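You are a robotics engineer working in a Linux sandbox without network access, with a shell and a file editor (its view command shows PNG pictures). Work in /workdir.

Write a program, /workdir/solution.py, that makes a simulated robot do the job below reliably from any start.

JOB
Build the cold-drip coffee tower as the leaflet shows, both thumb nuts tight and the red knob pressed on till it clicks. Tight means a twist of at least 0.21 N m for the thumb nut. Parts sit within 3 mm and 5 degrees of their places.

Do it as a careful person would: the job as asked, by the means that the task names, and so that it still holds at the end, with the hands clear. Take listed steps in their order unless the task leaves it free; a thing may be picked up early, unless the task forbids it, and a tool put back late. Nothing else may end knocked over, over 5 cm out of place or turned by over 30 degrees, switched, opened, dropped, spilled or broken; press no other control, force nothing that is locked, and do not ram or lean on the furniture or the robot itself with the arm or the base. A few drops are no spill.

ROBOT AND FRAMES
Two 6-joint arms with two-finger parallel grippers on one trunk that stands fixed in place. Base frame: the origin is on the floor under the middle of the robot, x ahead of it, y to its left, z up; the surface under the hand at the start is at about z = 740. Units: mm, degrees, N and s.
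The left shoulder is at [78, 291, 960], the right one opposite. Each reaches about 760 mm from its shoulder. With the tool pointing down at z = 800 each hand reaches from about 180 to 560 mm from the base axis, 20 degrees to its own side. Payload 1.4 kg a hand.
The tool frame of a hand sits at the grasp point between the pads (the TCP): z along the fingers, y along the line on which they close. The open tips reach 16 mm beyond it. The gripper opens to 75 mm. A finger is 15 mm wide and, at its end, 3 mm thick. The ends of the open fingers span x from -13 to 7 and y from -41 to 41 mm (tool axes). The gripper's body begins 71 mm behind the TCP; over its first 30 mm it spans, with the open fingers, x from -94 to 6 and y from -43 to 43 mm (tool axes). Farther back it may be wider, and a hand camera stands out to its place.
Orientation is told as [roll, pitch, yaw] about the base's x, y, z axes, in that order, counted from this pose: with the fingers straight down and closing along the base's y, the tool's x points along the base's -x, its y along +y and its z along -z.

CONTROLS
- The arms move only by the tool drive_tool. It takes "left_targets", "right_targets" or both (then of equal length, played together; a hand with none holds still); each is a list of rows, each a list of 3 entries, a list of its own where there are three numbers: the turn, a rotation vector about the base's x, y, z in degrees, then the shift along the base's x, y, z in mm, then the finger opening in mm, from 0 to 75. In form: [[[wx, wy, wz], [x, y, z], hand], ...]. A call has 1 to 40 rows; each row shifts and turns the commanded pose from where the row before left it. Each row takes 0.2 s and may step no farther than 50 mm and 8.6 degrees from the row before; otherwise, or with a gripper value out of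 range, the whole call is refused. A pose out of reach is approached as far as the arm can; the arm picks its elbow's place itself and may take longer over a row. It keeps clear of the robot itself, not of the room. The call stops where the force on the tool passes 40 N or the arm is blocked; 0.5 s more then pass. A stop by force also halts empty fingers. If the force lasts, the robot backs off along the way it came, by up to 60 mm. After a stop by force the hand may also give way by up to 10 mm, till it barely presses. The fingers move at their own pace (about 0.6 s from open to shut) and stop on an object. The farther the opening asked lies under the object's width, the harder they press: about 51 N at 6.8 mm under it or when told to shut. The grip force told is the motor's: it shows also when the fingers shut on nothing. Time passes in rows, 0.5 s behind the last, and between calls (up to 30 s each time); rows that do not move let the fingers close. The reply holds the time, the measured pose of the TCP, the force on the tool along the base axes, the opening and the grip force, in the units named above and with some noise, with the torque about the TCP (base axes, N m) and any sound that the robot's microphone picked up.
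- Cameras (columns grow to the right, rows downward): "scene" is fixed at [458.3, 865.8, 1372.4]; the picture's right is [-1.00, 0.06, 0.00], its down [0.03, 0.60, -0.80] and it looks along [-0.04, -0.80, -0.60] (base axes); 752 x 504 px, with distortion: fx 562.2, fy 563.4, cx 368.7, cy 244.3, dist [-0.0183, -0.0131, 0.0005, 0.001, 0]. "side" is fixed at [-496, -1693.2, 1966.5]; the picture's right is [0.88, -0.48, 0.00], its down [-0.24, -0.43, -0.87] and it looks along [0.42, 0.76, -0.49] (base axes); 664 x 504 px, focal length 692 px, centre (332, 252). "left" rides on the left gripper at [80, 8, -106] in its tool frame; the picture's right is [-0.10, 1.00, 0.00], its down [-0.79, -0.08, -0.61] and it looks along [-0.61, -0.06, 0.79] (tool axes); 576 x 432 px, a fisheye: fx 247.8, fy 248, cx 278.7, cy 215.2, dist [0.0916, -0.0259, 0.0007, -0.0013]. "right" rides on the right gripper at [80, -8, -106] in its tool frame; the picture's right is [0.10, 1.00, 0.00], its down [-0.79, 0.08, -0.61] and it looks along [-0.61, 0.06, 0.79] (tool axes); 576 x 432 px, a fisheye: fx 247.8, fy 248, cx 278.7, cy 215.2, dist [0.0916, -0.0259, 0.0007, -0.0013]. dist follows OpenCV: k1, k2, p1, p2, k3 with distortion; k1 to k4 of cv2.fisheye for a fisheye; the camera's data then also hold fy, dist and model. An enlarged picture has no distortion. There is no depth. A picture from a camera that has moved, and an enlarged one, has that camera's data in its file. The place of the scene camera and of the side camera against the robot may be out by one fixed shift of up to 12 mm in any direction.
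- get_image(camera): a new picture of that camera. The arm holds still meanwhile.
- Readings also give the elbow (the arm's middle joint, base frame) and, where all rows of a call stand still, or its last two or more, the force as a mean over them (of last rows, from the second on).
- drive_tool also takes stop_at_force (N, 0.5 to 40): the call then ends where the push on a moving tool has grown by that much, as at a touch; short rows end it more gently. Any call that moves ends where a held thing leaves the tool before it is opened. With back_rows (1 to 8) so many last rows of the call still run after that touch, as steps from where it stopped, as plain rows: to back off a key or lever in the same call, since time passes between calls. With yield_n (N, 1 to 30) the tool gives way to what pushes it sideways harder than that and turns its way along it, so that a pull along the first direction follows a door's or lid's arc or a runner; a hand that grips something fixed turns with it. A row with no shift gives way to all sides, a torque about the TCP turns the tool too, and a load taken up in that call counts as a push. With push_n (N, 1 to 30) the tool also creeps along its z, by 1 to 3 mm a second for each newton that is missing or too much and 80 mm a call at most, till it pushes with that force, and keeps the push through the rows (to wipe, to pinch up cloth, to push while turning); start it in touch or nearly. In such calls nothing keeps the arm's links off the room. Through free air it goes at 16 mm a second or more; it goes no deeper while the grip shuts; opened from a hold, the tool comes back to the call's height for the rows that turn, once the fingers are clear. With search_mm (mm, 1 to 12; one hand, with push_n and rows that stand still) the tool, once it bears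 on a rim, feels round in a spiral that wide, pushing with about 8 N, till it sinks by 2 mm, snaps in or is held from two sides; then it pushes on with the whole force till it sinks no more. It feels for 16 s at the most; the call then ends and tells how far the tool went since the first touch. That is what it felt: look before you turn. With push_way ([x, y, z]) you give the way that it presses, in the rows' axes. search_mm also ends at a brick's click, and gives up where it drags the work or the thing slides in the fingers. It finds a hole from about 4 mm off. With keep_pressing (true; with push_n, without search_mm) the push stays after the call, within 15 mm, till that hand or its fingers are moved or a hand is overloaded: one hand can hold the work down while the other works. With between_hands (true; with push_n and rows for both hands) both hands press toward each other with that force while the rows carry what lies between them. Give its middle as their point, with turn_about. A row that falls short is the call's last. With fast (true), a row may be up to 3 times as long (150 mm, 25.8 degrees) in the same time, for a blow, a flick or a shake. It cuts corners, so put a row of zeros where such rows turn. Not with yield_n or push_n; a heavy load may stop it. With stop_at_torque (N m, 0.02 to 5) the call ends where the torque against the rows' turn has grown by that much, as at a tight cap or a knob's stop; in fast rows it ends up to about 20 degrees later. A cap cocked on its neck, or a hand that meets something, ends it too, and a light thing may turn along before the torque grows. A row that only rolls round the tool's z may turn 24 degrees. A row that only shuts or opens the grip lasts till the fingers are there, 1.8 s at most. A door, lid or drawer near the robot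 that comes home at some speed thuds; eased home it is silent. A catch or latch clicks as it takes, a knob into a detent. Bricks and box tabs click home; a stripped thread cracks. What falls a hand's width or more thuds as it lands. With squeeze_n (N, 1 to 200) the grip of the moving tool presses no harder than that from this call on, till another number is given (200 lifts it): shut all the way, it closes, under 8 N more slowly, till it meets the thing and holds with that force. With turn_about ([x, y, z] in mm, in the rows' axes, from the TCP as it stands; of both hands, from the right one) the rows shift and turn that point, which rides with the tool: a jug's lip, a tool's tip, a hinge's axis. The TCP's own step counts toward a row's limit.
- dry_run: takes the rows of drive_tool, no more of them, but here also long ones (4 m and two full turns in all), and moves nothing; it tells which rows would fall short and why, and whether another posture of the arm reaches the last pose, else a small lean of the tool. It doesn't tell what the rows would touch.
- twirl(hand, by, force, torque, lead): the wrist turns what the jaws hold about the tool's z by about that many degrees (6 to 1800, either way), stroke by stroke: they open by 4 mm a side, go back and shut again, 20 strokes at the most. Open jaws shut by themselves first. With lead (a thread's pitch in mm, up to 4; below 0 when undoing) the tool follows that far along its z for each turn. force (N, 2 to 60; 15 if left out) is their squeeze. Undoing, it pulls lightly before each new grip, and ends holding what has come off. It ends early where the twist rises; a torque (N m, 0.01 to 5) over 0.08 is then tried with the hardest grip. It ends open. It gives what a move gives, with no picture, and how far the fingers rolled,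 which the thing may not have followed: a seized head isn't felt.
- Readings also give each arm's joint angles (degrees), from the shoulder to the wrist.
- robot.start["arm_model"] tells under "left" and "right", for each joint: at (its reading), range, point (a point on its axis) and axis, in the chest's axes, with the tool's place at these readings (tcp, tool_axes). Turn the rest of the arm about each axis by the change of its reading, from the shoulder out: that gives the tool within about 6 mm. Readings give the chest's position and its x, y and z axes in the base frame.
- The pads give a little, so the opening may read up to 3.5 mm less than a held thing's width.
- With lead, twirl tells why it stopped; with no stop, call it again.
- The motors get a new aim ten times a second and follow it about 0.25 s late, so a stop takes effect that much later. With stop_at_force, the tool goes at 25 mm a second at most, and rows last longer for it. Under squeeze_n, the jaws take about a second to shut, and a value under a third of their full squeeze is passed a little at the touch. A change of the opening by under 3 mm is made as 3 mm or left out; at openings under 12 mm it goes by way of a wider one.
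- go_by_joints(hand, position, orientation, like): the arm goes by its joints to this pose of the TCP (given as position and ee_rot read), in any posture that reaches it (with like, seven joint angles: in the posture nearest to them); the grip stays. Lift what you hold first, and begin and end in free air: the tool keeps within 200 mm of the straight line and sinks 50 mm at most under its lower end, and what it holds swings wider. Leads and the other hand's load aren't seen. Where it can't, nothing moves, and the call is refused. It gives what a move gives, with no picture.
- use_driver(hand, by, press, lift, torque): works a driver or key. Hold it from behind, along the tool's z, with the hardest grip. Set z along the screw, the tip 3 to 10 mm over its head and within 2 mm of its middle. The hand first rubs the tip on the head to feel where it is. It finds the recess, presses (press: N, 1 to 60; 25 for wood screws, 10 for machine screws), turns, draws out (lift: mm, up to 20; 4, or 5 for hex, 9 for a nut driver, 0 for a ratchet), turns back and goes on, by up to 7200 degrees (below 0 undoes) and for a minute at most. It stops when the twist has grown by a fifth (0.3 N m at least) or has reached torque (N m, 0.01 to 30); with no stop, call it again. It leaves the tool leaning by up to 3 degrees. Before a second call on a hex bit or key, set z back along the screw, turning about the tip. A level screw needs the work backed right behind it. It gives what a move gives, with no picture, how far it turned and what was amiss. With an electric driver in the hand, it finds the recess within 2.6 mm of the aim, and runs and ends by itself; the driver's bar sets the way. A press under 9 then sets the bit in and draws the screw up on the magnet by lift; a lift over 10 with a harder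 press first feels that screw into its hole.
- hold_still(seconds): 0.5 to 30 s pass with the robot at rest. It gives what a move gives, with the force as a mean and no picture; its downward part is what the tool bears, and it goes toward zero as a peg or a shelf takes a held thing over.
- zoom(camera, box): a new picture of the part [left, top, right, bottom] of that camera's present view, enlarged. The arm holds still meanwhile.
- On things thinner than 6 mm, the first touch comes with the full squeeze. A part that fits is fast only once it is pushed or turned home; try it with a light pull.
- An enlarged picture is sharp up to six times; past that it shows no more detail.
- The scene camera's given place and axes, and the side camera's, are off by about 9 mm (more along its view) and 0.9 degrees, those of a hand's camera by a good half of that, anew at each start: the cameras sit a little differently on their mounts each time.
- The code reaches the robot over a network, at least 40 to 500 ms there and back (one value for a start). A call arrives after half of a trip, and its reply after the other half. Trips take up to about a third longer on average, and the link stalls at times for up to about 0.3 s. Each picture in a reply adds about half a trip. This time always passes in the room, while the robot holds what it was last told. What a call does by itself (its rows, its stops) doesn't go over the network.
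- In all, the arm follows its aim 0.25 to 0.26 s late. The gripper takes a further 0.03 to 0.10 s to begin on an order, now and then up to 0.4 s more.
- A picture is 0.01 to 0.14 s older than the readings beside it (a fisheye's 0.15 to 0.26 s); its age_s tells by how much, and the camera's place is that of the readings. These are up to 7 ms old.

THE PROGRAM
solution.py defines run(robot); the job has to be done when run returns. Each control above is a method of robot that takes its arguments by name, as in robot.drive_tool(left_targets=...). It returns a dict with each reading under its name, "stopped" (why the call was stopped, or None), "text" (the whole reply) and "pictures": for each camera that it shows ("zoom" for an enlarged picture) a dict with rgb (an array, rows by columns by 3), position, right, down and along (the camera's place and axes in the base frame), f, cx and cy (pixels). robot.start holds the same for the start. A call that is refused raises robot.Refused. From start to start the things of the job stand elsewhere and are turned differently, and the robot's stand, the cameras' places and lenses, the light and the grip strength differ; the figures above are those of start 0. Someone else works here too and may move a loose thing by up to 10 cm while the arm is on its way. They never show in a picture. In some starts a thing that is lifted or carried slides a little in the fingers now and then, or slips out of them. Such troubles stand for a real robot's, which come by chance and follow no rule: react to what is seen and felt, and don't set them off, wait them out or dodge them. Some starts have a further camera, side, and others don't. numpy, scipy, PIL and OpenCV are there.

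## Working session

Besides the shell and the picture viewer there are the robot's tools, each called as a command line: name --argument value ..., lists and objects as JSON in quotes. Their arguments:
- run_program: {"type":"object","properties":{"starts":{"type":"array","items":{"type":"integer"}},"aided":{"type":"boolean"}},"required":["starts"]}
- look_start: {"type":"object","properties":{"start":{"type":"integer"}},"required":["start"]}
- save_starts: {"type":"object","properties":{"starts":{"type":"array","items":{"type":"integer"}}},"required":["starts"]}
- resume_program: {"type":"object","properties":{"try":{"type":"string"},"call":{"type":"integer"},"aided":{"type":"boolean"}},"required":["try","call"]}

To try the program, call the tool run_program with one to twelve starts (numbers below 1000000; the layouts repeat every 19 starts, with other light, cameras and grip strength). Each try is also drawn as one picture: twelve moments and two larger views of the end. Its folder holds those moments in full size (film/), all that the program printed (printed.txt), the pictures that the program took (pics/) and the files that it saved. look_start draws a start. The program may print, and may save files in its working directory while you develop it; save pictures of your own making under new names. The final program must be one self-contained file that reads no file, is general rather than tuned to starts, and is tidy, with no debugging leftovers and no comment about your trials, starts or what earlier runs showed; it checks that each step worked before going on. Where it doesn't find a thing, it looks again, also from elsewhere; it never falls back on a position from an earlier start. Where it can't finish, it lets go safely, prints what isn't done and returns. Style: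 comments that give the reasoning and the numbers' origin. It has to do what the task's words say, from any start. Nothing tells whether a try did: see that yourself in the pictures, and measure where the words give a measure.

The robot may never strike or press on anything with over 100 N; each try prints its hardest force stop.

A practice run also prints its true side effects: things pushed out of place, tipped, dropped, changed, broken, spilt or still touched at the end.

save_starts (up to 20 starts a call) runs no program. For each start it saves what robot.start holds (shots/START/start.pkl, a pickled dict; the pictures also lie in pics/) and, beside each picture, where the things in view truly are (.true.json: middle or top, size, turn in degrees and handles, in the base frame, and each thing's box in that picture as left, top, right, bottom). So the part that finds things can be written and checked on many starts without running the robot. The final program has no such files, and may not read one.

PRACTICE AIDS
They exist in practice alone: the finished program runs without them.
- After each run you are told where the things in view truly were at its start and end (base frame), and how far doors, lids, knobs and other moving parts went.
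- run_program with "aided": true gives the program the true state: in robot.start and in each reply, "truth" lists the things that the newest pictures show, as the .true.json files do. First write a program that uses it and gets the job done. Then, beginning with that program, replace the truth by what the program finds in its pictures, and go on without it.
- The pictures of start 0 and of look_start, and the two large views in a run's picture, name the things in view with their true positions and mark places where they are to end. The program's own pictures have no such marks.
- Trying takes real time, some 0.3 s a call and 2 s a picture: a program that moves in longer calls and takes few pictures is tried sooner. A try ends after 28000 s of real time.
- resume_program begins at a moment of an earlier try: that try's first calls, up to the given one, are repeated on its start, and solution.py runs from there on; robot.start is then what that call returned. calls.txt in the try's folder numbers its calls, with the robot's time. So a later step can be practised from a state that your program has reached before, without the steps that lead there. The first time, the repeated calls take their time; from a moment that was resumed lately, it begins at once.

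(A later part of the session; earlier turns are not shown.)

```bash
cd /workdir; cat dev/src/72_looking.py dev/src/70_plan.py
```

```text
# ---------------------------------------------------------------------------
# Getting about, and looking
# ---------------------------------------------------------------------------

def park(arm):
    """Take the arm high up on its own side."""
    for margin in (18, 8):
        for x, y, z in ((290, 400, 1040), (260, 450, 1050), (380, 420, 1060), (300, 300, 1100)):
            place = np.array([x, arm.sign * y, z])
            T = pose(place, attitude(arm.bearing(place), 30))
            if gap(arm.pose(), T)[0] < 30 or (Room(arm).rate([T]) > 15 and arm.cell.travel(arm, T, margin)):
                return


def bring(arm, T, *later):
    """Take the arm to T, slowly if the way is narrow. The other arm makes way for that, and for the later poses."""
    other = arm.cell.other(arm)
    if min(ball_gap(arm.balls(each), other.balls()) for each in (T, *later)) < 15:
        park(other)
    if not arm.cell.travel(arm, T):
        park(other)
        if not any(arm.cell.travel(arm, T, margin) for margin in (18, 10, 5)):
            raise Trouble(f"the {arm.side} arm finds no way")


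def watch(arm, points, busy=(), first=None, distances=(210, 280, 360), dips=(12, 28, 45)):
    """Take the arm to where its camera has a clear view of the points. Returns whether it got there.

    The other hand will pass through the busy poses. A camera tells little along its line of sight,
    so if a first one looks from a given place, this one should look across that line.
    """
    cell, target = arm.cell, points.mean(axis=0)
    worker, room = cell.other(arm), Room(arm)
    room.balls = np.vstack([room.balls] + [worker.balls(T) for T in busy])
    poses = [arm.vantage(target, arm.bearing(target) + turn, dip, distance)
             for turn in range(-60, 61, 15) for dip in dips for distance in distances]
    here, options = arm.pose(), []
    for T in [here] * bool(busy) + poses:
        camera = T @ arm.camera.relative()
        eye, angles = camera[:3, 3], arm.solve(T)
        # The fingers fill the view from 30 degrees off the tool's z on.
        local = (target - eye) @ T[:3, :3]
        if arm.leeway(angles) > 6 and -0.5 < local[0] / local[2] < 0.1 and abs(local[1]) < 0.4 * local[2]:
            across = 0 if first is None else np.sqrt(1.001 - (unit((target - first)[:2]) @ unit((target - eye)[:2])) ** 2)
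            score = 5 * across - np.linalg.norm(target - eye) / 70 - abs(angles[4]) / 60 + 0.7 * (T is here)
            options.append((score + 10 * (1 - cell.hidden(points, eye, arm, fingers=False).mean()), T))
    options = (T for _, T in sorted(options, key=lambda option: -option[0]) if room.clearance(T) > 14)
    options = list(itertools.islice(options, 4))
    return any(T is here or cell.travel(arm, T, margin) for margin in (18, 9) for T in options)


def look(cell, points, **ranges):
    """An enlarged view of the points by the nearer hand, or else by the other; None if neither gets one."""
    for arm in sorted(cell.arms, key=lambda arm: -arm.sign * points[:, 1].mean()):
        park(cell.other(arm))
        if watch(arm, points, **ranges):
            return cell.closeup(arm, points)
    return None


def confirm(arm, body, doubt=3):
    """Measure afresh a thing that the hand is close to. Returns False if it is not about there."""
    doubts = [functools.partial(body.root().doubt, shift, shift / 2) for shift in (doubt, 10)]
    return arm.cell.remeasure(arm.cell.closeup(arm, body.bounds(15)), body, doubts, 0.55)


def measure_held(view, body, doubt):
    """Measure a held part. Carrying lets it slide in the fingers by some millimetres and degrees at times."""
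    doubts = [functools.partial(body.doubt_grip, shift, 1.5 * shift) for shift in (doubt, 5, 10)]
    return body.parent.cell.remeasure(view, body, doubts, 0.42)


def grounds(cell, body, view, centre, reach, pitch):
    """A grid of the points round the centre on which the body could rest in sight: on the top, or on a slab."""
    line = np.arange(-reach, reach + 1, pitch)
    grid = centre[:2] + np.stack(np.meshgrid(line, line), axis=-1).reshape(-1, 2)
    others = [other for other in cell.things() if other is not body and other.kind != "leaflet"]
    free = cell.on_top(grid, -5) & np.all([other.distance(grid) > 0 for other in others if not other.shape.slab], axis=0)
    layers = [(free, TABLE)] + [(free & (other.distance(grid) == 0), other.pose()[2, 3] + other.shape.slab[2])
                                for other in others if other.shape.slab]
    points = np.vstack([np.pad(grid[mask], ((0, 0), (0, 1)), constant_values=z) for mask, z in layers])
    camera, tops = view.camera.pose(), points + (0, 0, min(body.shape.height, 2 * body.shape.radius) - 1)
    shown = view.lens.shows(carry(inverse(camera), points), 12)
    return points[shown & ~cell.hidden(tops, camera[:3, 3], view.camera.parent, body)]


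def blank_known(cell, view):
    """Wipe from the view the edges within 4 mm of those of the known things, which could pass for a lost one."""
    for body in cell.things():
        T = inverse(view.camera.pose()) @ body.pose()
        points = body.shape.edges(inverse(T)[:3, 3], 3)[0]
        if body.kind == "leaflet":      # its foot and the frame printed along it
            points = np.vstack([np.linspace((x, -210, 0), (x, 210, 0), 140) for x in (-3, 3, 9)])
        points = carry(T, points)
        for point in points[view.lens.shows(points)]:
            radius = int(4 * view.lens.focal[0] / np.linalg.norm(point))
            cv2.circle(view.field, view.lens.pixels(point).astype(int), radius, (0, 0), -1)


def sightings(cell, body, view, centre, reach, pitch, count=1):
    """For each way in which the body can rest, its few likeliest poses near the centre: as score and pose, best first.

    The score is the agreement of its edges with the picture's, times the likeness of its colour.
    """
    shape, (_, rings, colour, spread) = body.shape, SIGNS[body.kind]
    back, wood, places = inverse(view.camera.pose()), wood_tint(view), grounds(cell, body, view, centre, reach, pitch)
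    if wood is None or len(places) == 0:
        return []
    origins, tints = carry(back, places).astype(np.float32)[:, None], tint(view.image) - wood
    blur = 0.7 * pitch * view.lens.focal[0] / np.linalg.norm(carry(back, centre))
    marks = np.vstack([ring(*each, count=8) for each in rings])

    def drawn(T, points):
        return view.lens.pixels(origins + (carry(T, points) @ back[:3, :3].T).astype(np.float32))

    def rate(T):
        seen = back @ shifted(T, (*centre[:2], TABLE))
        points, ways = shape.edges(inverse(seen)[:3, 3], 3 + shape.extent / 10)
        scores = np.maximum(view.agreement(drawn(T, points), view.draw(seen, points, ways)[1], blur), 0).mean(axis=1)
        # Light falls differently on a fallen part, so its colour may stray farther than the signs allow.
        scores *= likeness(sample(tints, drawn(T, marks)).mean(axis=1), colour, 1.5 * np.array(spread))
        if body.kind == "valve":        # only its black tip tells which way round it lies
            foot, top = sample(tints, drawn(T, [(0, 0, 6), (0, 0, 92)]))[..., 0].T
            scores *= 1 + np.clip(top - foot, -0.3, 0.3)
        return scores

    found = []
    for lean in shape.leans:
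        span = 180 if shape.slab or body.kind in ("long", "short") else 360
        yaws = np.arange(0, span, min(100 * pitch / shape.extent, 15)) if lean % 180 or shape.slab else (0,)
        poses = [upright(0, 0, yaw, 0) @ shape.resting(lean) for yaw in yaws]
        scores = np.array([rate(T) for T in poses])
        for _ in range(count):
            turn, place = np.unravel_index(scores.argmax(), scores.shape)
            found.append((scores[turn, place], shifted(poses[turn], places[place])))
            scores[:, np.linalg.norm((places - places[place])[:, :2], axis=1) < 30] = 0
    return sorted(found, key=lambda each: -each[0])


def suppose(body, T, shift):
    """Put the body at a sighting. One that has fallen may lie against something."""
    body.put(None, T, np.zeros(6))
    body.doubt(shift, *((2 * shift, 1.5, 4) if body.fallen() else (shift, 0.3, 0.3)))


def examine(cell, body, T):
    """Look at a sighting from close by and from two sides, and put the body there if it fits both views."""
    suppose(body, T, 3)
    centre, points, views, poses, eye = body.middle(), body.bounds(25), [], [], None
    for _ in range(2):
        view = look(cell, points, first=eye, distances=(230, 280, 340), dips=(32, 45))
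        if view:
            eye = view.camera.pose()[:3, 3]
            poses += [T for score, T in sightings(cell, body, view, centre, 30, 1.5) if score > 0.12]
            views.append(view)
    checkpoint(cell, 'examine', (body, views, centre))  # dev

    def rating(T):
        """Of two poses that both fit, the one that explains more edges is the true one."""
        suppose(body, T, 2.5)
        fits = [cell.compare(view, body) for view in views]
        log('examine', body.name, T[:3, 3], round(lean_of(T)), [fit and (round(fit.quality, 2), fit.count, round(fit.share, 1), round(fit.surprise, 1)) for fit in fits])
        if all(fit and fit.share > 0.4 and fit.surprise < 4 for fit in fits):
            return sum(fit.count * (fit.quality - 0.6) for fit in fits)
        return 0

    reads = {arm: arm.read for arm in cell.arms}
    best, T = max(((rating(T), T) for T in poses), key=lambda each: each[0], default=(0, T))
    suppose(body, T, 2.5)
    seen = best > 0 and all(cell.measure(view, body, least=0.55) for view in views)
    cell.recall(reads)
    if not seen:
        body.lose()
    return seen


def seek(cell, body):
    """Look for a lost thing round its last known place, from two sides, and then all over the top.

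    Clear sightings are examined at once, and faint ones when nothing better has turned up.
    """
    last, pending, tried = body.pose()[:2, 3], [], []
    spots = [np.array([x, y]) for x in (290, 480, 650) for y in (-490, -300, -100, 100, 300, 490)]
    spots = sorted((spot for spot in spots if cell.on_top(spot, -90)), key=lambda spot: np.linalg.norm(spot - last))
    for count, spot in enumerate([last, last, *spots]):
        centre = np.r_[spot, TABLE + body.shape.height / 2]
        view = look(cell, ring(140, 0) + centre, distances=(330, 400), dips=(45, 55) if count % 2 else (60, 70))
        checkpoint(cell, 'seek', (body, view, centre))  # dev
        if view:
            blank_known(cell, view)
            pending = sorted(pending + sightings(cell, body, view, centre, 130, 3, 2), key=lambda each: -each[0])
        least = 0.12 if count in (1, len(spots) + 1) else 0.22
        for score, T in pending[:4 * (count + 1)]:
            middle = carry(T, (0, 0, body.shape.height / 2))
            if score > least and all(np.linalg.norm((middle - place)[:2]) > 22 for place in tried):
                log('sighting', body.name, T[:3, 3], round(lean_of(T)), round(score, 2))
                tried.append(middle)
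                if examine(cell, body, T):
                    log('found', body.name, body.middle(), round(lean_of(body.pose())))
                    return
    raise Trouble(f"the {body.kind} is not to be found")
# ---------------------------------------------------------------------------
# Choosing arm and grip
# ---------------------------------------------------------------------------

class Grip(collections.namedtuple("Grip", "tilt tip pad width offset turn", defaults=((0, 0), None))):
    """A way to hold a standing part between level jaws.

    The fingertips are tip mm over its foot and the pad point (tool axes) is on its axis, or
    offset from it along and across the heading. A turn ties the heading to the part's own.
    """

    def tool(self, part, heading):
        R = attitude(heading, self.tilt)
        place = part[:3, 3] + rot((0, 0, heading)) @ (*self.offset, 0) - R @ self.pad
        place[2] = part[2, 3] + self.tip - min(R[2] @ (6, 0, 16), R[2] @ (-5, 0, 16))
        return pose(place, R)

    def lifted(self, T, height):
        """The tool pose T, so much higher. A hand that leans back rises along its fingers, away from the robot."""
        return shifted(T, height * T[:3, 2] / T[2, 2]) if self.tilt < 0 else raised(T, height)

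    def headings(self, part):
        if self.turn is None:
            return np.arange(-135, 136, 15)
        return wrapped(yaw_of(part) + self.turn + np.array([0, 180]))


def grips(tilts, *rest):
    return [Grip(tilt, *rest) for tilt in tilts]


# Grips in order of preference. Tilting the hand lengthens its reach, and the camera under it sets
# the limit. A long spacer needs 65 degrees for the hand to pass beside the rod; at 25 the hand just
# fits between the rods over a shelf; a nut is turned about the upright hand's axis.
TIPS, PADS = (1.5, 0, 12), (-3, 0, 3)       # pad points for flat parts and for tall ones
GRIPS = {
    "long": grips((68, 74), 73, PADS, 18),
    "short": grips((45, 35, 55, 25, 68), 45, PADS, 18),
    "carafe": grips((25, 15), 60, PADS, 56),
    "cup": grips((45, 55, 35), 44, PADS, 56),
    "reservoir": grips((45, 55, 35, 25), 52, PADS, 56),
    "mesh": grips((24, 32), 19, TIPS, 13),
    "disc": grips((35, 42), 8.5, TIPS, 56),
    "collar": grips((30, 40, 15), 8.5, TIPS, 56),
    "lid": grips((32, 42), 8.5, TIPS, 56),
    "valve": grips((45, 55, 35), 77, (-1, 0, 7), 8),
    "knob": grips((25, 35, 42), 3, TIPS, 24),
    "nut": grips((0,), 4.5, (0, 0, 12), 28),
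    "shelf": grips((25,), 2.5, TIPS, 56, (0, 0), 0),
}
# Further grips that only serve to bring a part within reach: flat ones for far parts, and ones that
# lean back for parts close to the robot. A shelf can also be held between its middle hole and one end.
ANY_TILT = (20, 5, 42, 48, -10, -22)
FETCH = {
    "long": grips((50, 35, 20), 73, PADS, 18),
    "carafe": grips((40, 55, 65, 0, -15), 55, PADS, 56),
    "cup": grips((20, 5, 65, -15), 44, PADS, 56),
    "reservoir": grips((10, 65, -15), 52, PADS, 56),
    "mesh": grips((45, 10, 55, -10, -22), 19, TIPS, 13),
    "disc": grips(ANY_TILT, 8.5, TIPS, 56),
    "collar": grips(ANY_TILT, 8.5, TIPS, 56),
    "lid": grips(ANY_TILT, 8.5, TIPS, 56),
    "knob": grips(ANY_TILT, 3, TIPS, 24),
    "nut": grips(ANY_TILT, 4.5, TIPS, 28),
    "shelf": grips(ANY_TILT, 2.5, TIPS, 56, (0, 0), 0) + grips((42,), 2.5, TIPS, 56, (-40, 0), 0)
    + [Grip(tilt, 2.5, TIPS, 62, (0, side * 49), 90) for tilt in ANY_TILT for side in (1, -1)],
}


def usual_grips(body):
    return GRIPS[body.kind] + FETCH.get(body.kind, [])


def fallen_grips(body):
    """Grips across the waist of a part that lies or stands on its head, with the fingertips 7 mm past its middle."""
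    waist, lean = body.shape.waist, lean_of(body.pose())
    middle = carry(body.shape.resting(lean), (0, 0, waist.middle))[2]
    return grips((*ANY_TILT, 32), max(middle - 7, 1), TIPS, 2 * waist.radius, (0, 0), None if lean > 160 else 0)


Plan = collections.namedtuple("Plan", "score arm grip take give")       # take and give are headings
STANDOFF = 65       # mm along its fingers from which one hand closes in on the other


def gaping(grip):
    """The opening with which to come down over a part: 9 mm a side, where the gripper has as much."""
    return min(OPEN, grip.width + 18)


def stance(room, grip, part, rise, opening, headings=None):
    """The best heading from which to hold a part at this pose and on its way up by rise, with its score.

    Gaps count up to 14 mm. The lowest pose is rated 4 mm up, as the fingertips are meant to come that
    close to what the part stands on. The highest needs 7 mm, as the hand gets there before it has looked.
    Postures near a joint's limit or with a bent wrist count less.
    """
    arm, options = room.arm, []
    heights = np.linspace(4, rise, int(rise / 35) + 2)
    for heading in headings or grip.headings(part):
        poses = [grip.lifted(grip.tool(part, heading), height) for height in heights]
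        angles = np.array([arm.solve(T) for T in (poses[0], poses[-1])])
        leeway = min(map(arm.leeway, angles))
        if leeway > 2:
            ease = -30 / leeway - np.abs(angles[:, 4]).max() / 25 - np.abs(angles[:, 5]).max() / 90
            options.append((ease, heading, poses))
    best = (-np.inf, None)
    for ease, heading, poses in sorted(options, key=lambda option: -option[0]):
        if ease + 14 < best[0]:
            break
        gaps = []
        for T in poses:
            gaps.append(min(room.clearance(T, opening), 14))
            if gaps[-1] < (7 if T is poses[-1] else 0.5):
                break
        else:
            best = max(best, (ease + (np.mean(gaps) + min(gaps)) / 2, heading))
    return best


def lift_of(body, grip):
    """How far over its grip the hand waits, and lifts the part: the fingertips clear its top by 25 mm."""
    top = 2 * (body.middle() - body.footing()[:3, 3])[2] if body.fallen() else body.shape.height
    return max(top - grip.tip, 10) + 25


class Planner:
    """Rates the ways to take one part from pose to pose, with the other arm thought out of the way."""

    def __init__(self, cell, body):
        self.cell, self.body, self.known = cell, body, {}
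        self.rooms = [Room(arm, [body], alone=True) for arm in cell.arms]

    def stance(self, room, grip, part, rise):
        key = (room.arm.side, grip, part.tobytes(), rise)
            opening = grip.width + 6 if rise else gaping(grip)
            self.known[key] = stance(room, grip, part, rise or lift_of(self.body, grip), opening)

    def best(self, start, goal, rise=None):
        """The best plan, or None. A rise is given for a place on the tower, and limits the grips."""
        plans, choice = [], GRIPS[self.body.kind] if rise else usual_grips(self.body)
        for room, (rank, grip) in itertools.product(self.rooms, enumerate(choice)):
            taking, take = self.stance(room, grip, start, None)
            if take is not None:
                giving, give = self.stance(room, grip, goal, rise)
                if give is not None:
                    crossing = max(0, -room.arm.sign * start[1, 3], -room.arm.sign * goal[1, 3]) / 100
                    plans.append(Plan(taking + giving - 0.3 * rank - crossing, room.arm, grip, take, give))
        return max(plans, key=lambda plan: plan.score, default=None)


def second_holds(grip, in_hand, body):
    """How the other hand can take a part that is held so: as score, grip and its tool pose in the part's axes."""
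    holds, own = [], hand_balls(grip.width, 6)
    for (rank, other), spin in itertools.product(enumerate(usual_grips(body)), range(0, 360, 15)):
        hold = other.tool(np.eye(4), spin)
        T, gaps = in_hand @ hold, [8]
        # The other hand comes in open, and this one leaves open, each along its own fingers.
        for coming, leaving in ((0, 0), (12, 0), (30, 0), (0, 1), (0, 12), (0, 30)):
            between_hands = inverse(T @ pose((0, 0, -coming))) @ pose((0, 0, -leaving))
            balls = carry_balls(between_hands, hand_balls(grip.width + 8, 6) if leaving else own)
            gaps.append(hand_gap(other.width if leaving else gaping(other), balls))
            if gaps[-1] < 2:
                break
        else:
            holds.append((min(gaps) - 0.2 * rank, other, hold))
    return sorted(holds, key=lambda each: -each[0])[:25]


def meeting(giver):
    """A low place over free ground for both hands to meet: the giver's tool pose, the taker's grip and its hold."""
    cell, body, taker = giver.cell, giver.held, giver.cell.other(giver)
    holds, options = second_holds(giver.grip, body.relative(), body), []
    for _ in range(500):
        x, y, z, heading, tilt, roll = cell.chance.uniform((380, -150, 850, -110, 10, -110), (540, 150, 1020, 0, 110, 110))
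        T = pose((x, y, z), attitude(giver.sign * heading, tilt) @ rot((0, 0, roll)))
        leeway = giver.leeway(giver.solve(T))
        if leeway > 10 and tower_gap(cell.site, T[:2, 3]) > 40:
            for score, grip, hold in holds:
                least = min(leeway, taker.leeway(taker.chain.angles(T @ body.relative() @ hold)[0]))
                if least > 12:
                    options.append((score - 60 / least - z / 60, T, grip, hold))
    for _, T, grip, hold in sorted(options, key=lambda option: -option[0])[:300]:
        taking = T @ body.relative() @ hold
        rooms = [Room(arm, [body], alone=True) for arm in (giver, taker)]
        rooms[0].balls = np.vstack([rooms[0].balls, taker.chain.balls(taker.chain.angles(taking)[0])])
        if all(room.rate([at, at @ pose((0, 0, -STANDOFF))]) > 15 for room, at in zip(rooms, (T, taking))):
            return T, grip, hold
    raise Trouble(f"the hands find no way to pass the {body.kind}")


def tower_gap(site, points):
    """How far points of the table lie outside the ground that the tower and the low hands round it need."""
    return slab_distance((190, 150), site, points + (20, 0))


def free_spots(cell, body, near, avoid):
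    """Poses on the top with room for the body and the fingers round it, roomy ones by the point near first.

    None is on the tower's ground, or within 20 mm of the base at a pose in avoid.
    """
    grid = np.stack(np.meshgrid(np.arange(240, 581, 20.0), np.arange(-460, 461, 20.0)), axis=-1).reshape(-1, 2)
    others = [other for other in cell.things() if other is not body and other.parent is None and other.kind != "leaflet"]
    spots = []
    for yaw in (90, 60, 120, 30, 150, 0) if body.shape.slab else (0,):
        points = grid[:, None] + carry(upright(0, 0, yaw), body.shape.balls[:, :3])[:, :2]
        room = np.min([other.distance(points).min(axis=1) for other in others], axis=0)
        free = (room > 14) & (tower_gap(cell.site, points) > 10).all(axis=1) & cell.on_top(points, 20).all(axis=1)
        for T in avoid:
            free &= (slab_distance(SHAPES["base"].slab, T, points) > 20).all(axis=1)
        cost = np.linalg.norm((grid - near) / (1, 1.5), axis=1) - 3 * np.minimum(room, 45)
        spots += [(cost[i], upright(*grid[i], yaw)) for i in np.flatnonzero(free)]
    return [T for _, T in sorted(spots, key=lambda spot: spot[0])]


def fetch_plan(planner, avoid, finish):
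    """A plan and a goal to bring the body to a free spot; finish, if given, has to find a plan from there."""
    start, rated = planner.body.pose(), []
    near = (420, 0 if finish else np.clip(start[1, 3], -200, 200))
    for order, goal in enumerate(free_spots(planner.cell, planner.body, near, avoid)[:300]):
        onward = finish(goal) if finish else Plan(0, *[None] * 4)
        plan = onward and planner.best(start, goal)
        if plan:
            rated.append((plan.score + onward.score - 0.1 * order, plan, goal))
            if len(rated) == 8:
                break
    return max(rated, key=lambda each: each[0], default=(0, None, None))[1:]


def base_way(cell):
    """Poses that take the base to its site, turning it early or late so as to meet the fewest parts.

    Returns them, and the parts that have to give way first.
    """
    start, options = cell.bodies["base"].pose(), []
    turn = wrapped(yaw_of(cell.site) - yaw_of(start), 180)
    share = np.linspace(0, 1, int(max(gap(start, cell.site)[0] / 8, abs(turn) / 3)) + 2)
    for first, last in ((0, 1), (0.4, 1), (0, 0.6), (0.8, 1)):
        way = [upright(*(start + s * (cell.site - start))[:2, 3],
                       yaw_of(start) + turn * np.clip((s - first) / (last - first), 0, 1)) for s in share]
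        cost, parts = 0, []
        for body in cell.things():
            if body.parent is None and body.kind != "base":
                points = carry(body.pose(), np.linspace((0, -210, 0), (0, 210, 0)) if body.kind == "leaflet"
                               else body.shape.balls[:, :3])[:, :2]
                gaps = [slab_distance(SHAPES["base"].slab, T, points).min() for T in way]
                shortfall = min(14, gaps[0] - 1) - min(gaps)
                if body.kind in ("leaflet", "rack"):
                    cost += max(shortfall, 0)
                elif shortfall > 0 or tower_gap(cell.site, points).min() <= 0:
                    cost, parts = cost + 1, parts + [body]
        options.append((cost, way, parts))
    return min(options, key=lambda option: option[0])[1:]


def rod_holds(cell, way):
    """Per arm, the tool poses that hold one of the base's rods all along its way, or None.

    The base is too heavy for one hand and would swivel in it. The rods are held above its centre
    of gravity, and they turn between the pads, so each hand may keep to its own best heading.
    """
    base, options = cell.bodies["base"], []
    checks = [*range(0, len(way) - 1, 4), len(way) - 1]
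    for arm in cell.arms:
        x = ROD * arm.sign * np.sign(way[-1][1, 0])
        rods, room = [T @ pose((x, 0, 0)) for T in way], Room(arm, [base], alone=True)
        others, rated = room.balls, []
        for tilt, first, last in itertools.product((60, 45, 75), (0, -25, 25), (0, -20, 20)):
            poses = [Grip(tilt, 180, PADS, 8).tool(rod, arm.bearing(rod[:3, 3]) + bend)
                     for rod, bend in zip(rods, np.linspace(first, last, len(rods)))]
            gaps = [25]
            for i in checks:
                balls = base.balls(way[i])
                room.balls = np.vstack([others, balls[np.abs(base.shape.balls[:, 0] - x) > 1]])
                gaps.append(room.rate([poses[i]], 30))
                if gaps[-1] < 5:
                    break
            else:
                rated.append((min(gaps) - (abs(first) + abs(last) + abs(tilt - 60)) / 10, poses))
        options.append(sorted(rated, key=lambda each: -each[0]))
    left, right = cell.arms
    for (_, lefts), (_, rights) in sorted(itertools.product(*options), key=lambda pair: -pair[0][0] - pair[1][0]):
        if all(ball_gap(left.balls(lefts[i], 30), right.balls(rights[i], 30)) > 5 for i in checks):
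            return {left: lefts, right: rights}
    return None
```

```bash
cd /workdir; cat dev/src/45_search.py; sed -n 95,183p dev/src/20_shapes.py
```

```text
# ---------------------------------------------------------------------------
# Finding things: pictures are laid flat on level planes, where a standing
# part shows as circles of known size and height round a known colour.
# ---------------------------------------------------------------------------

# Per kind: circles (radius, height); rings on which its colour is sampled; that colour as log
# brightness, red over green and green over blue, each against the wooden top; and its spread.
SIGNS = {
    "base": ([(32.5, 20), (29.6, 20)], [(24, 18), (42, 18)], (0.2, -0.16, -0.2), (0.3, 0.08, 0.1)),
    "shelf": ([(19.7, 12)], [(24, 12)], (-0.43, 0.05, -0.08), (0.25, 0.08, 0.1)),
    "long": ([(9, 110)], [(2, 42), (2, 78)], (-0.88, -0.14, -0.24), (0.3, 0.1, 0.12)),
    "short": ([(9, 80)], [(2, 28), (2, 64)], (-0.62, 0.17, 0.8), (0.35, 0.12, 0.3)),
    "carafe": ([(28.1, 39), (28.1, 57.5), (27, 74)], [(28, 50)], (-0.08, -0.04, -0.03), (0.25, 0.07, 0.08)),
    "cup": ([(28.4, 54), (28.4, 64)], [(28, 58)], (-0.2, 0.18, -0.11), (0.3, 0.17, 0.08)),
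    "reservoir": ([(28.4, 64), (28.4, 76)], [(28, 70)], (-0.15, -0.23, -0.36), (0.3, 0.13, 0.18)),
    "mesh": ([(24, 3), (20, 3), (6.3, 28)], [(15, 3)], (-0.2, -0.18, -0.24), (0.25, 0.08, 0.1)),
    "disc": ([(27.5, 16), (3.5, 16)], [(23, 16), (7, 16)], (0.03, -0.14, -0.19), (0.3, 0.08, 0.1)),
    "collar": ([(27.5, 16), (15.5, 16)], [(22, 16)], (0.28, -0.15, -0.18), (0.3, 0.08, 0.1)),
    "lid": ([(27.5, 16), (5.3, 16)], [(22, 16), (12, 16)], (-0.57, -0.19, -0.23), (0.25, 0.08, 0.1)),
    "nut": ([(14, 12), (4.5, 12)], [(10, 12)], (-0.25, 0.05, 0.5), (0.35, 0.08, 0.2)),
    "knob": ([(12, 12)], [(7, 12)], (-0.35, 0.55, -0.25), (0.3, 0.25, 0.12)),
    "valve": ([], [(1, 40), (1, 80)], (-0.15, -0.17, -0.22), (0.35, 0.1, 0.12)),
}
WHITE = ((0.25, -0.16, -0.2), (0.3, 0.08, 0.1))


def tint(colour):
    return np.stack([colour.mean(axis=-1), colour[..., 0] - colour[..., 1], colour[..., 1] - colour[..., 2]], axis=-1)


def wood_tint(view):
    """The tint of the top, which is the one large warm area; or None if it hardly shows."""
    tints = tint(view.image[::6, ::6]).reshape(-1, 3)
    wood = tints[np.abs(tints[:, 1] + tints[:, 2] - 0.55) < 0.27]
    return np.median(wood, axis=0) if len(wood) > 50 else None


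def likeness(tints, expected, spread):
    return np.exp(-0.5 * (((tints - expected) / spread) ** 2).mean(axis=-1))


class Search:
    """Scores from 0 to 1, over a grid on the table, for kinds of part standing there."""

    STEP = 1.5

    def __init__(self, kinds, x0=140, x1=780, y0=-660, y1=660):
        self.grid = np.stack(np.meshgrid(np.arange(x0, x1, self.STEP), np.arange(y0, y1, self.STEP)), axis=-1)
        # Per kind, over the views: the best score, the sum of scores and their number.
        self.tallies = {kind: np.zeros((3, *self.grid.shape[:2]), np.float32) for kind in (*kinds, "paper")}
        self.views = []

    def kernel(self, radius):
        """A soft ring that sums to one, and the doubled normals on it."""
        line = np.arange(-int(radius / self.STEP) - 2, int(radius / self.STEP) + 3) * self.STEP
        offsets = np.stack(np.meshgrid(line, line), axis=-1)
        distance = np.linalg.norm(offsets, axis=-1, keepdims=True) + 1e-9
        weights = np.exp(-0.5 * ((distance[..., 0] - radius) / 0.8) ** 2)
        return weights / weights.sum(), doubled(offsets / distance)

    def add(self, view):
        back = inverse(view.camera.pose())
        self.views.append((view, back))
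        coarse = carry(back, np.pad(self.grid[::16, ::16], ((0, 0), (0, 0), (0, 1)), constant_values=TABLE))
        rows, columns = np.nonzero(view.lens.shows(coarse) & (np.linalg.norm(coarse, axis=-1) < 700))
        wood = wood_tint(view)
        if len(rows) == 0 or wood is None:
            return
        window = tuple(slice(max(16 * index.min() - 32, 0), 16 * index.max() + 32) for index in (rows, columns))
        table = carry(back, np.pad(self.grid[window], ((0, 0), (0, 0), (0, 1)), constant_values=TABLE))
        table, up = table.astype(np.float32), back[:3, 2].astype(np.float32)

        @functools.cache
        def level(z):
            image = sample(view.image, view.lens.pixels(table + z * up))
            return tint(image) - wood, edge_field(image, 0.03)

        @functools.cache
        def circle(radius, z):
            weights, normals = self.kernel(radius)
            return sum(cv2.filter2D(level(z)[1][..., i], -1, weights * normals[..., i]) for i in (0, 1))

        @functools.cache
        def shown(z):
            """How many steps inside the picture's border a point of this level lies."""
            inside = view.lens.shows(table + z * up).astype(np.uint8)
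            return cv2.distanceTransform(inside, cv2.DIST_L2, 3)

        for kind, tally in self.tallies.items():
            if kind == "paper":
                score, seen = likeness(level(3)[0], *WHITE), shown(3) > 0
            else:
                circles, rings, colour, spread = SIGNS[kind]
                alike = [likeness(cv2.filter2D(level(z)[0], -1, self.kernel(r)[0]), colour, spread) for r, z in rings]
                score = np.maximum(np.mean([circle(*each) for each in circles], axis=0), 0) * np.min(alike, axis=0)
                # Views agree only to some 3 mm, so each lends its score to the neighbourhood.
                score = blurred(cv2.dilate(score, np.ones((4, 4))), 1.5)
                seen = shown(circles[0][1]) > 0.85 * circles[0][0] / self.STEP
            tally[0][window] = np.maximum(tally[0][window], score * seen)
            tally[1][window] += score * seen
            tally[2][window] += seen

    def score(self, kind):
        """A blend of the best view and the mean: a thing may be hidden in some views, but shows in more than one."""
        best, total, count = self.tallies[kind]
        return (best + 2 * total / (count + 0.5)) / 3

    def candidates(self, kind, allowed=True, count=5):
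        """The best few places for this kind, as score, x and y."""
        score, found = self.score(kind) * allowed, []
        for _ in range(count):
            best = np.unravel_index(score.argmax(), score.shape)
            found.append((float(score[best]), *self.grid[best]))
            score[np.linalg.norm(self.grid - self.grid[best], axis=-1) < 25] = 0
        return found

    def rack(self, allowed=True):
        """The score, x, y and turn of the rack, from the row of four spacers that stand on it."""
        scores = {kind: self.score(kind) * allowed for kind in ("long", "short")}
        best = (0, 0, 0, 0)
        for yaw in np.arange(0, 360, 2):
            way = rot((0, 0, yaw))[:2, 0] / self.STEP
            total = sum(cv2.warpAffine(scores[name.split()[0]], np.c_[np.eye(2), -slot * way], self.grid.shape[1::-1],
                                       flags=cv2.INTER_NEAREST) for name, slot in RACK_SLOTS.items() if name != "valve")
            place = np.unravel_index(total.argmax(), total.shape)
            best = max(best, (total[place] / 4, *self.grid[place], yaw))
        return best

    def best_pose(self, shape, poses, blur=3):
        """Of these poses, the one at which the shape's edges agree best with the views, to within blur mm."""
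        agreement = np.zeros(len(poses))
        for view, back in self.views:
            if view.lens.shows(carry(back, [T[:3, 3] for T in poses])).any():
                for i, T in enumerate(back @ np.array(poses)):
                    points, ways = shape.edges(inverse(T)[:3, 3], 8)
                    pixels, normals, _ = view.draw(T, points, ways)
                    shown = view.lens.shows(carry(T, points))
                    within = blur * view.lens.focal[0] / 400        # 400 mm is the usual distance
                    agreement[i] += view.agreement(pixels[None], normals, within)[0, shown].sum()
        return poses[agreement.argmax()]

    def stand(self, shape, x, y):
        """The pose of a part that stands here: a slab's turn is read from its edges."""
        if shape.slab is None:
            return upright(x, y)
        return self.best_pose(shape, [upright(x, y, yaw) for yaw in range(0, 180, 3)])

    def leaflet(self):
        """The x of the leaflet's foot and the y of its left end.

        Its foot is a 420 mm line with paper behind, wood before and wood past its left end. Pale
        parts beside it can pass for paper, so its sloping sides have the last word on the y.
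        """
        paper = self.score("paper")
        behind, before, length, beside = (int(size / self.STEP) for size in (20, 20, 420, 60))
        kernel = np.zeros((length + beside, before + behind))
        kernel[:length, before:], kernel[:length, :before], kernel[length:, before:] = 1, -1, -2
        score = cv2.filter2D(paper, -1, kernel / length / behind, anchor=(before, length), borderType=0)
        score[(self.grid[..., 0] < 450) | (self.grid[..., 1] > 400)] = 0       # a white table stands on the left
        x, y = self.grid[np.unravel_index(score.argmax(), score.shape)]
        sheet = self.best_pose(SHAPES["leaflet"], [upright(x, y - 210 + dy) for dy in range(-120, 61, 3)], blur=6)
        return x, sheet[1, 3] + 210


                  circles=[(radius, SLAB + z) for radius in (29.6, 32.5) for z in (0, 3.8)]
                  + [(2.8, ROD_TOP, x) for x in (-ROD, ROD)]),
    "shelf": Shape(slab=(160, 56, 12), circles=[(19.7, 12), (4.4, 12, -ROD), (4.4, 12, ROD)]),
    "long": spacer(100),
    "short": spacer(70),
    "carafe": vessel(28, 5, 74, (28.1, 39, 57.5), (0, 55, 72, 90, 180), [(28, 74), (25.5, 74), (25.5, 3.5)]),
    "cup": vessel(19.2, 26, 66, (28.4, 54, 64), (0, 52, 70, 90, 180)),
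    "reservoir": vessel(14.4, 24, 78, (28.4, 64, 76), (0, 58, 74, 90, 180)),
    "mesh": Shape(tubes=[(0, 24, 0, 3), (0, 3, 3, 18), (0, 6.5, 18, 27.5)],
                  circles=[(24, 0.2), (24, 3), (20, 3), (6.5, 18), (6, 28)], leans=(0, 125.5, 180)),
    "disc": cap(24.4, 3),
    "collar": cap(19.2, 15),
    "lid": cap(24.4, 4.6),
    "nut": Shape(tubes=[(4.5, 14, 4, 14), (4.5, 8.6, 0, 4)], circles=[(14, 14), (14, 4), (4.5, 14), (8.6, 0)]),
    "valve": Shape(tubes=[(0, 3.8, 0, 97)], circles=[(2.8, 98)], leans=(0, 90)),
    "knob": Shape(tubes=[(0, 12, 0, 13), (0, 11, 13, 14)], circles=[(12, 0), (12, 13), (11, 14)]),
    "rack": Shape(slab=(250, 64, 10), circles=[(11, 35, RACK_SLOTS["valve"])],      # a socket and four pegs
                  tubes=[(5, 11, 10, 35, x) if name == "valve" else (0, 3.5, 10, 30, x)
                         for name, x in RACK_SLOTS.items()]),
    "leaflet": Shape(lines=[((0, y, 2), (LEAFLET_TOP[0], y, LEAFLET_TOP[1])) for y in (-210, 210)]),
}

# The leaflet's order, with each part's place on the base: x along the rods' line and the height of its
# foot. Its gates are the things that it has to pass, with the height at which the foot meets each.
Step = collections.namedtuple("Step", "x foot gates")
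RODS = [("base", ROD_TOP)]
SHOULDERS = [("base", 212.5)]       # under their threads the rods get thicker, and a shelf's sharp holes catch there
STEPS = {
    "long 2": Step(ROD, SLAB, RODS),
    "long 1": Step(-ROD, SLAB, RODS),
    "carafe": Step(0, SLAB, [("base", 125), ("base", 22)]),       # at 125 the hand comes between the rods
    "shelf 1": Step(0, 118, RODS + SHOULDERS),
    "cup": Step(0, 104, [("shelf 1", 130)]),
    "mesh": Step(0, 133, [("cup", 170)]),
    "short 2": Step(ROD, 130, RODS),
    "short 1": Step(-ROD, 130, RODS),
    "disc": Step(0, 163, [("cup", 170)]),
    "shelf 2": Step(0, 200, RODS + SHOULDERS),
    "collar": Step(0, 205, [("shelf 2", 212)]),
    "nut 1": Step(ROD, 212, RODS),
    "nut 2": Step(-ROD, 212, RODS),
    "reservoir": Step(0, 198, [("collar", 222)]),
    "valve": Step(0, 202, [("reservoir", 276), ("reservoir", 225)]),
    "lid": Step(0, 269, [("valve", 300), ("reservoir", 276)]),
    "knob": Step(0, 290.2, [("valve", 300)]),
}

# A finger's outline as its own camera sees it, in tool axes with y counted outward from the pad.
FINGER_OUTLINE = [(-48.5, 2.2, -32), (-36.9, 1.3, -20), (-17.5, 0, 1.4), (-4.8, 0, 15.4),
                  (5.5, 0, 15.4), (5.9, 2.7, 16), (6, 7.6, -11.6), (6.1, 12.6, -24)]


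def fingers_shape(opening):
    outlines = [(np.array(FINGER_OUTLINE) + (0, opening / 2, 0)) * (1, side, 1) for side in (1, -1)]
    return Shape(lines=[line for outline in outlines for line in itertools.pairwise(outline)])


# The hand in tool axes, from the task's figures and from pictures by the other hand.
# A finger's rows give z, its back edge's x and its thickness; its front edge is at x = 6.
FINGER = [(16, -5, 3), (0, -19, 6), (-12, -31, 8), (-24, -43, 13), (-35, -57, 19), (-47, -92, 25), (-62, -95, 26)]
HOUSING = [Hull(rectangle(-95, 7, -46, 46, -57, -82)),
           Hull(np.vstack([ring(31, z, -44, 8) for z in (-80, -195)])),     # motors
           Hull(rectangle(-95, -70, -17, 17, -80, -107))]
CAMERA_MOUNT = [Hull(rectangle(-15, 75, -14, 14, -110, -124)), Hull(rectangle(70, 104, -24, 24, -98, -132))]
FINGER_HULLS = {side: [Hull([corner for z, back, thick in rows
                             for corner in rectangle(back, 6, 0, side * thick, z)])
                       for rows in (FINGER[:3], FINGER[2:5], FINGER[4:])] for side in (1, -1)}


def hand_solids(opening, camera=True):
    """The hand's convex pieces, each with its shift along the tool's y."""
    return ([(hull, side * opening / 2) for side, hulls in FINGER_HULLS.items() for hull in hulls]
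            + [(hull, 0) for hull in HOUSING + CAMERA_MOUNT * camera])


@functools.cache
def skin_of(hull, step):
    return np.pad(hull.skin(step), ((0, 0), (0, 1)))


def hand_balls(opening, step=14):
    """Points all over the hand, as balls without size."""
    return np.vstack([skin_of(hull, step) + (0, y, 0, 0) for hull, y in hand_solids(opening)])


def hand_gap(opening, balls):
    """The least gap between the hand and balls that are given in its tool axes."""
    return min((hull.distance(balls[:, :3] - (0, y, 0)) - balls[:, 3]).min(initial=60)
               for hull, y in hand_solids(opening))
```

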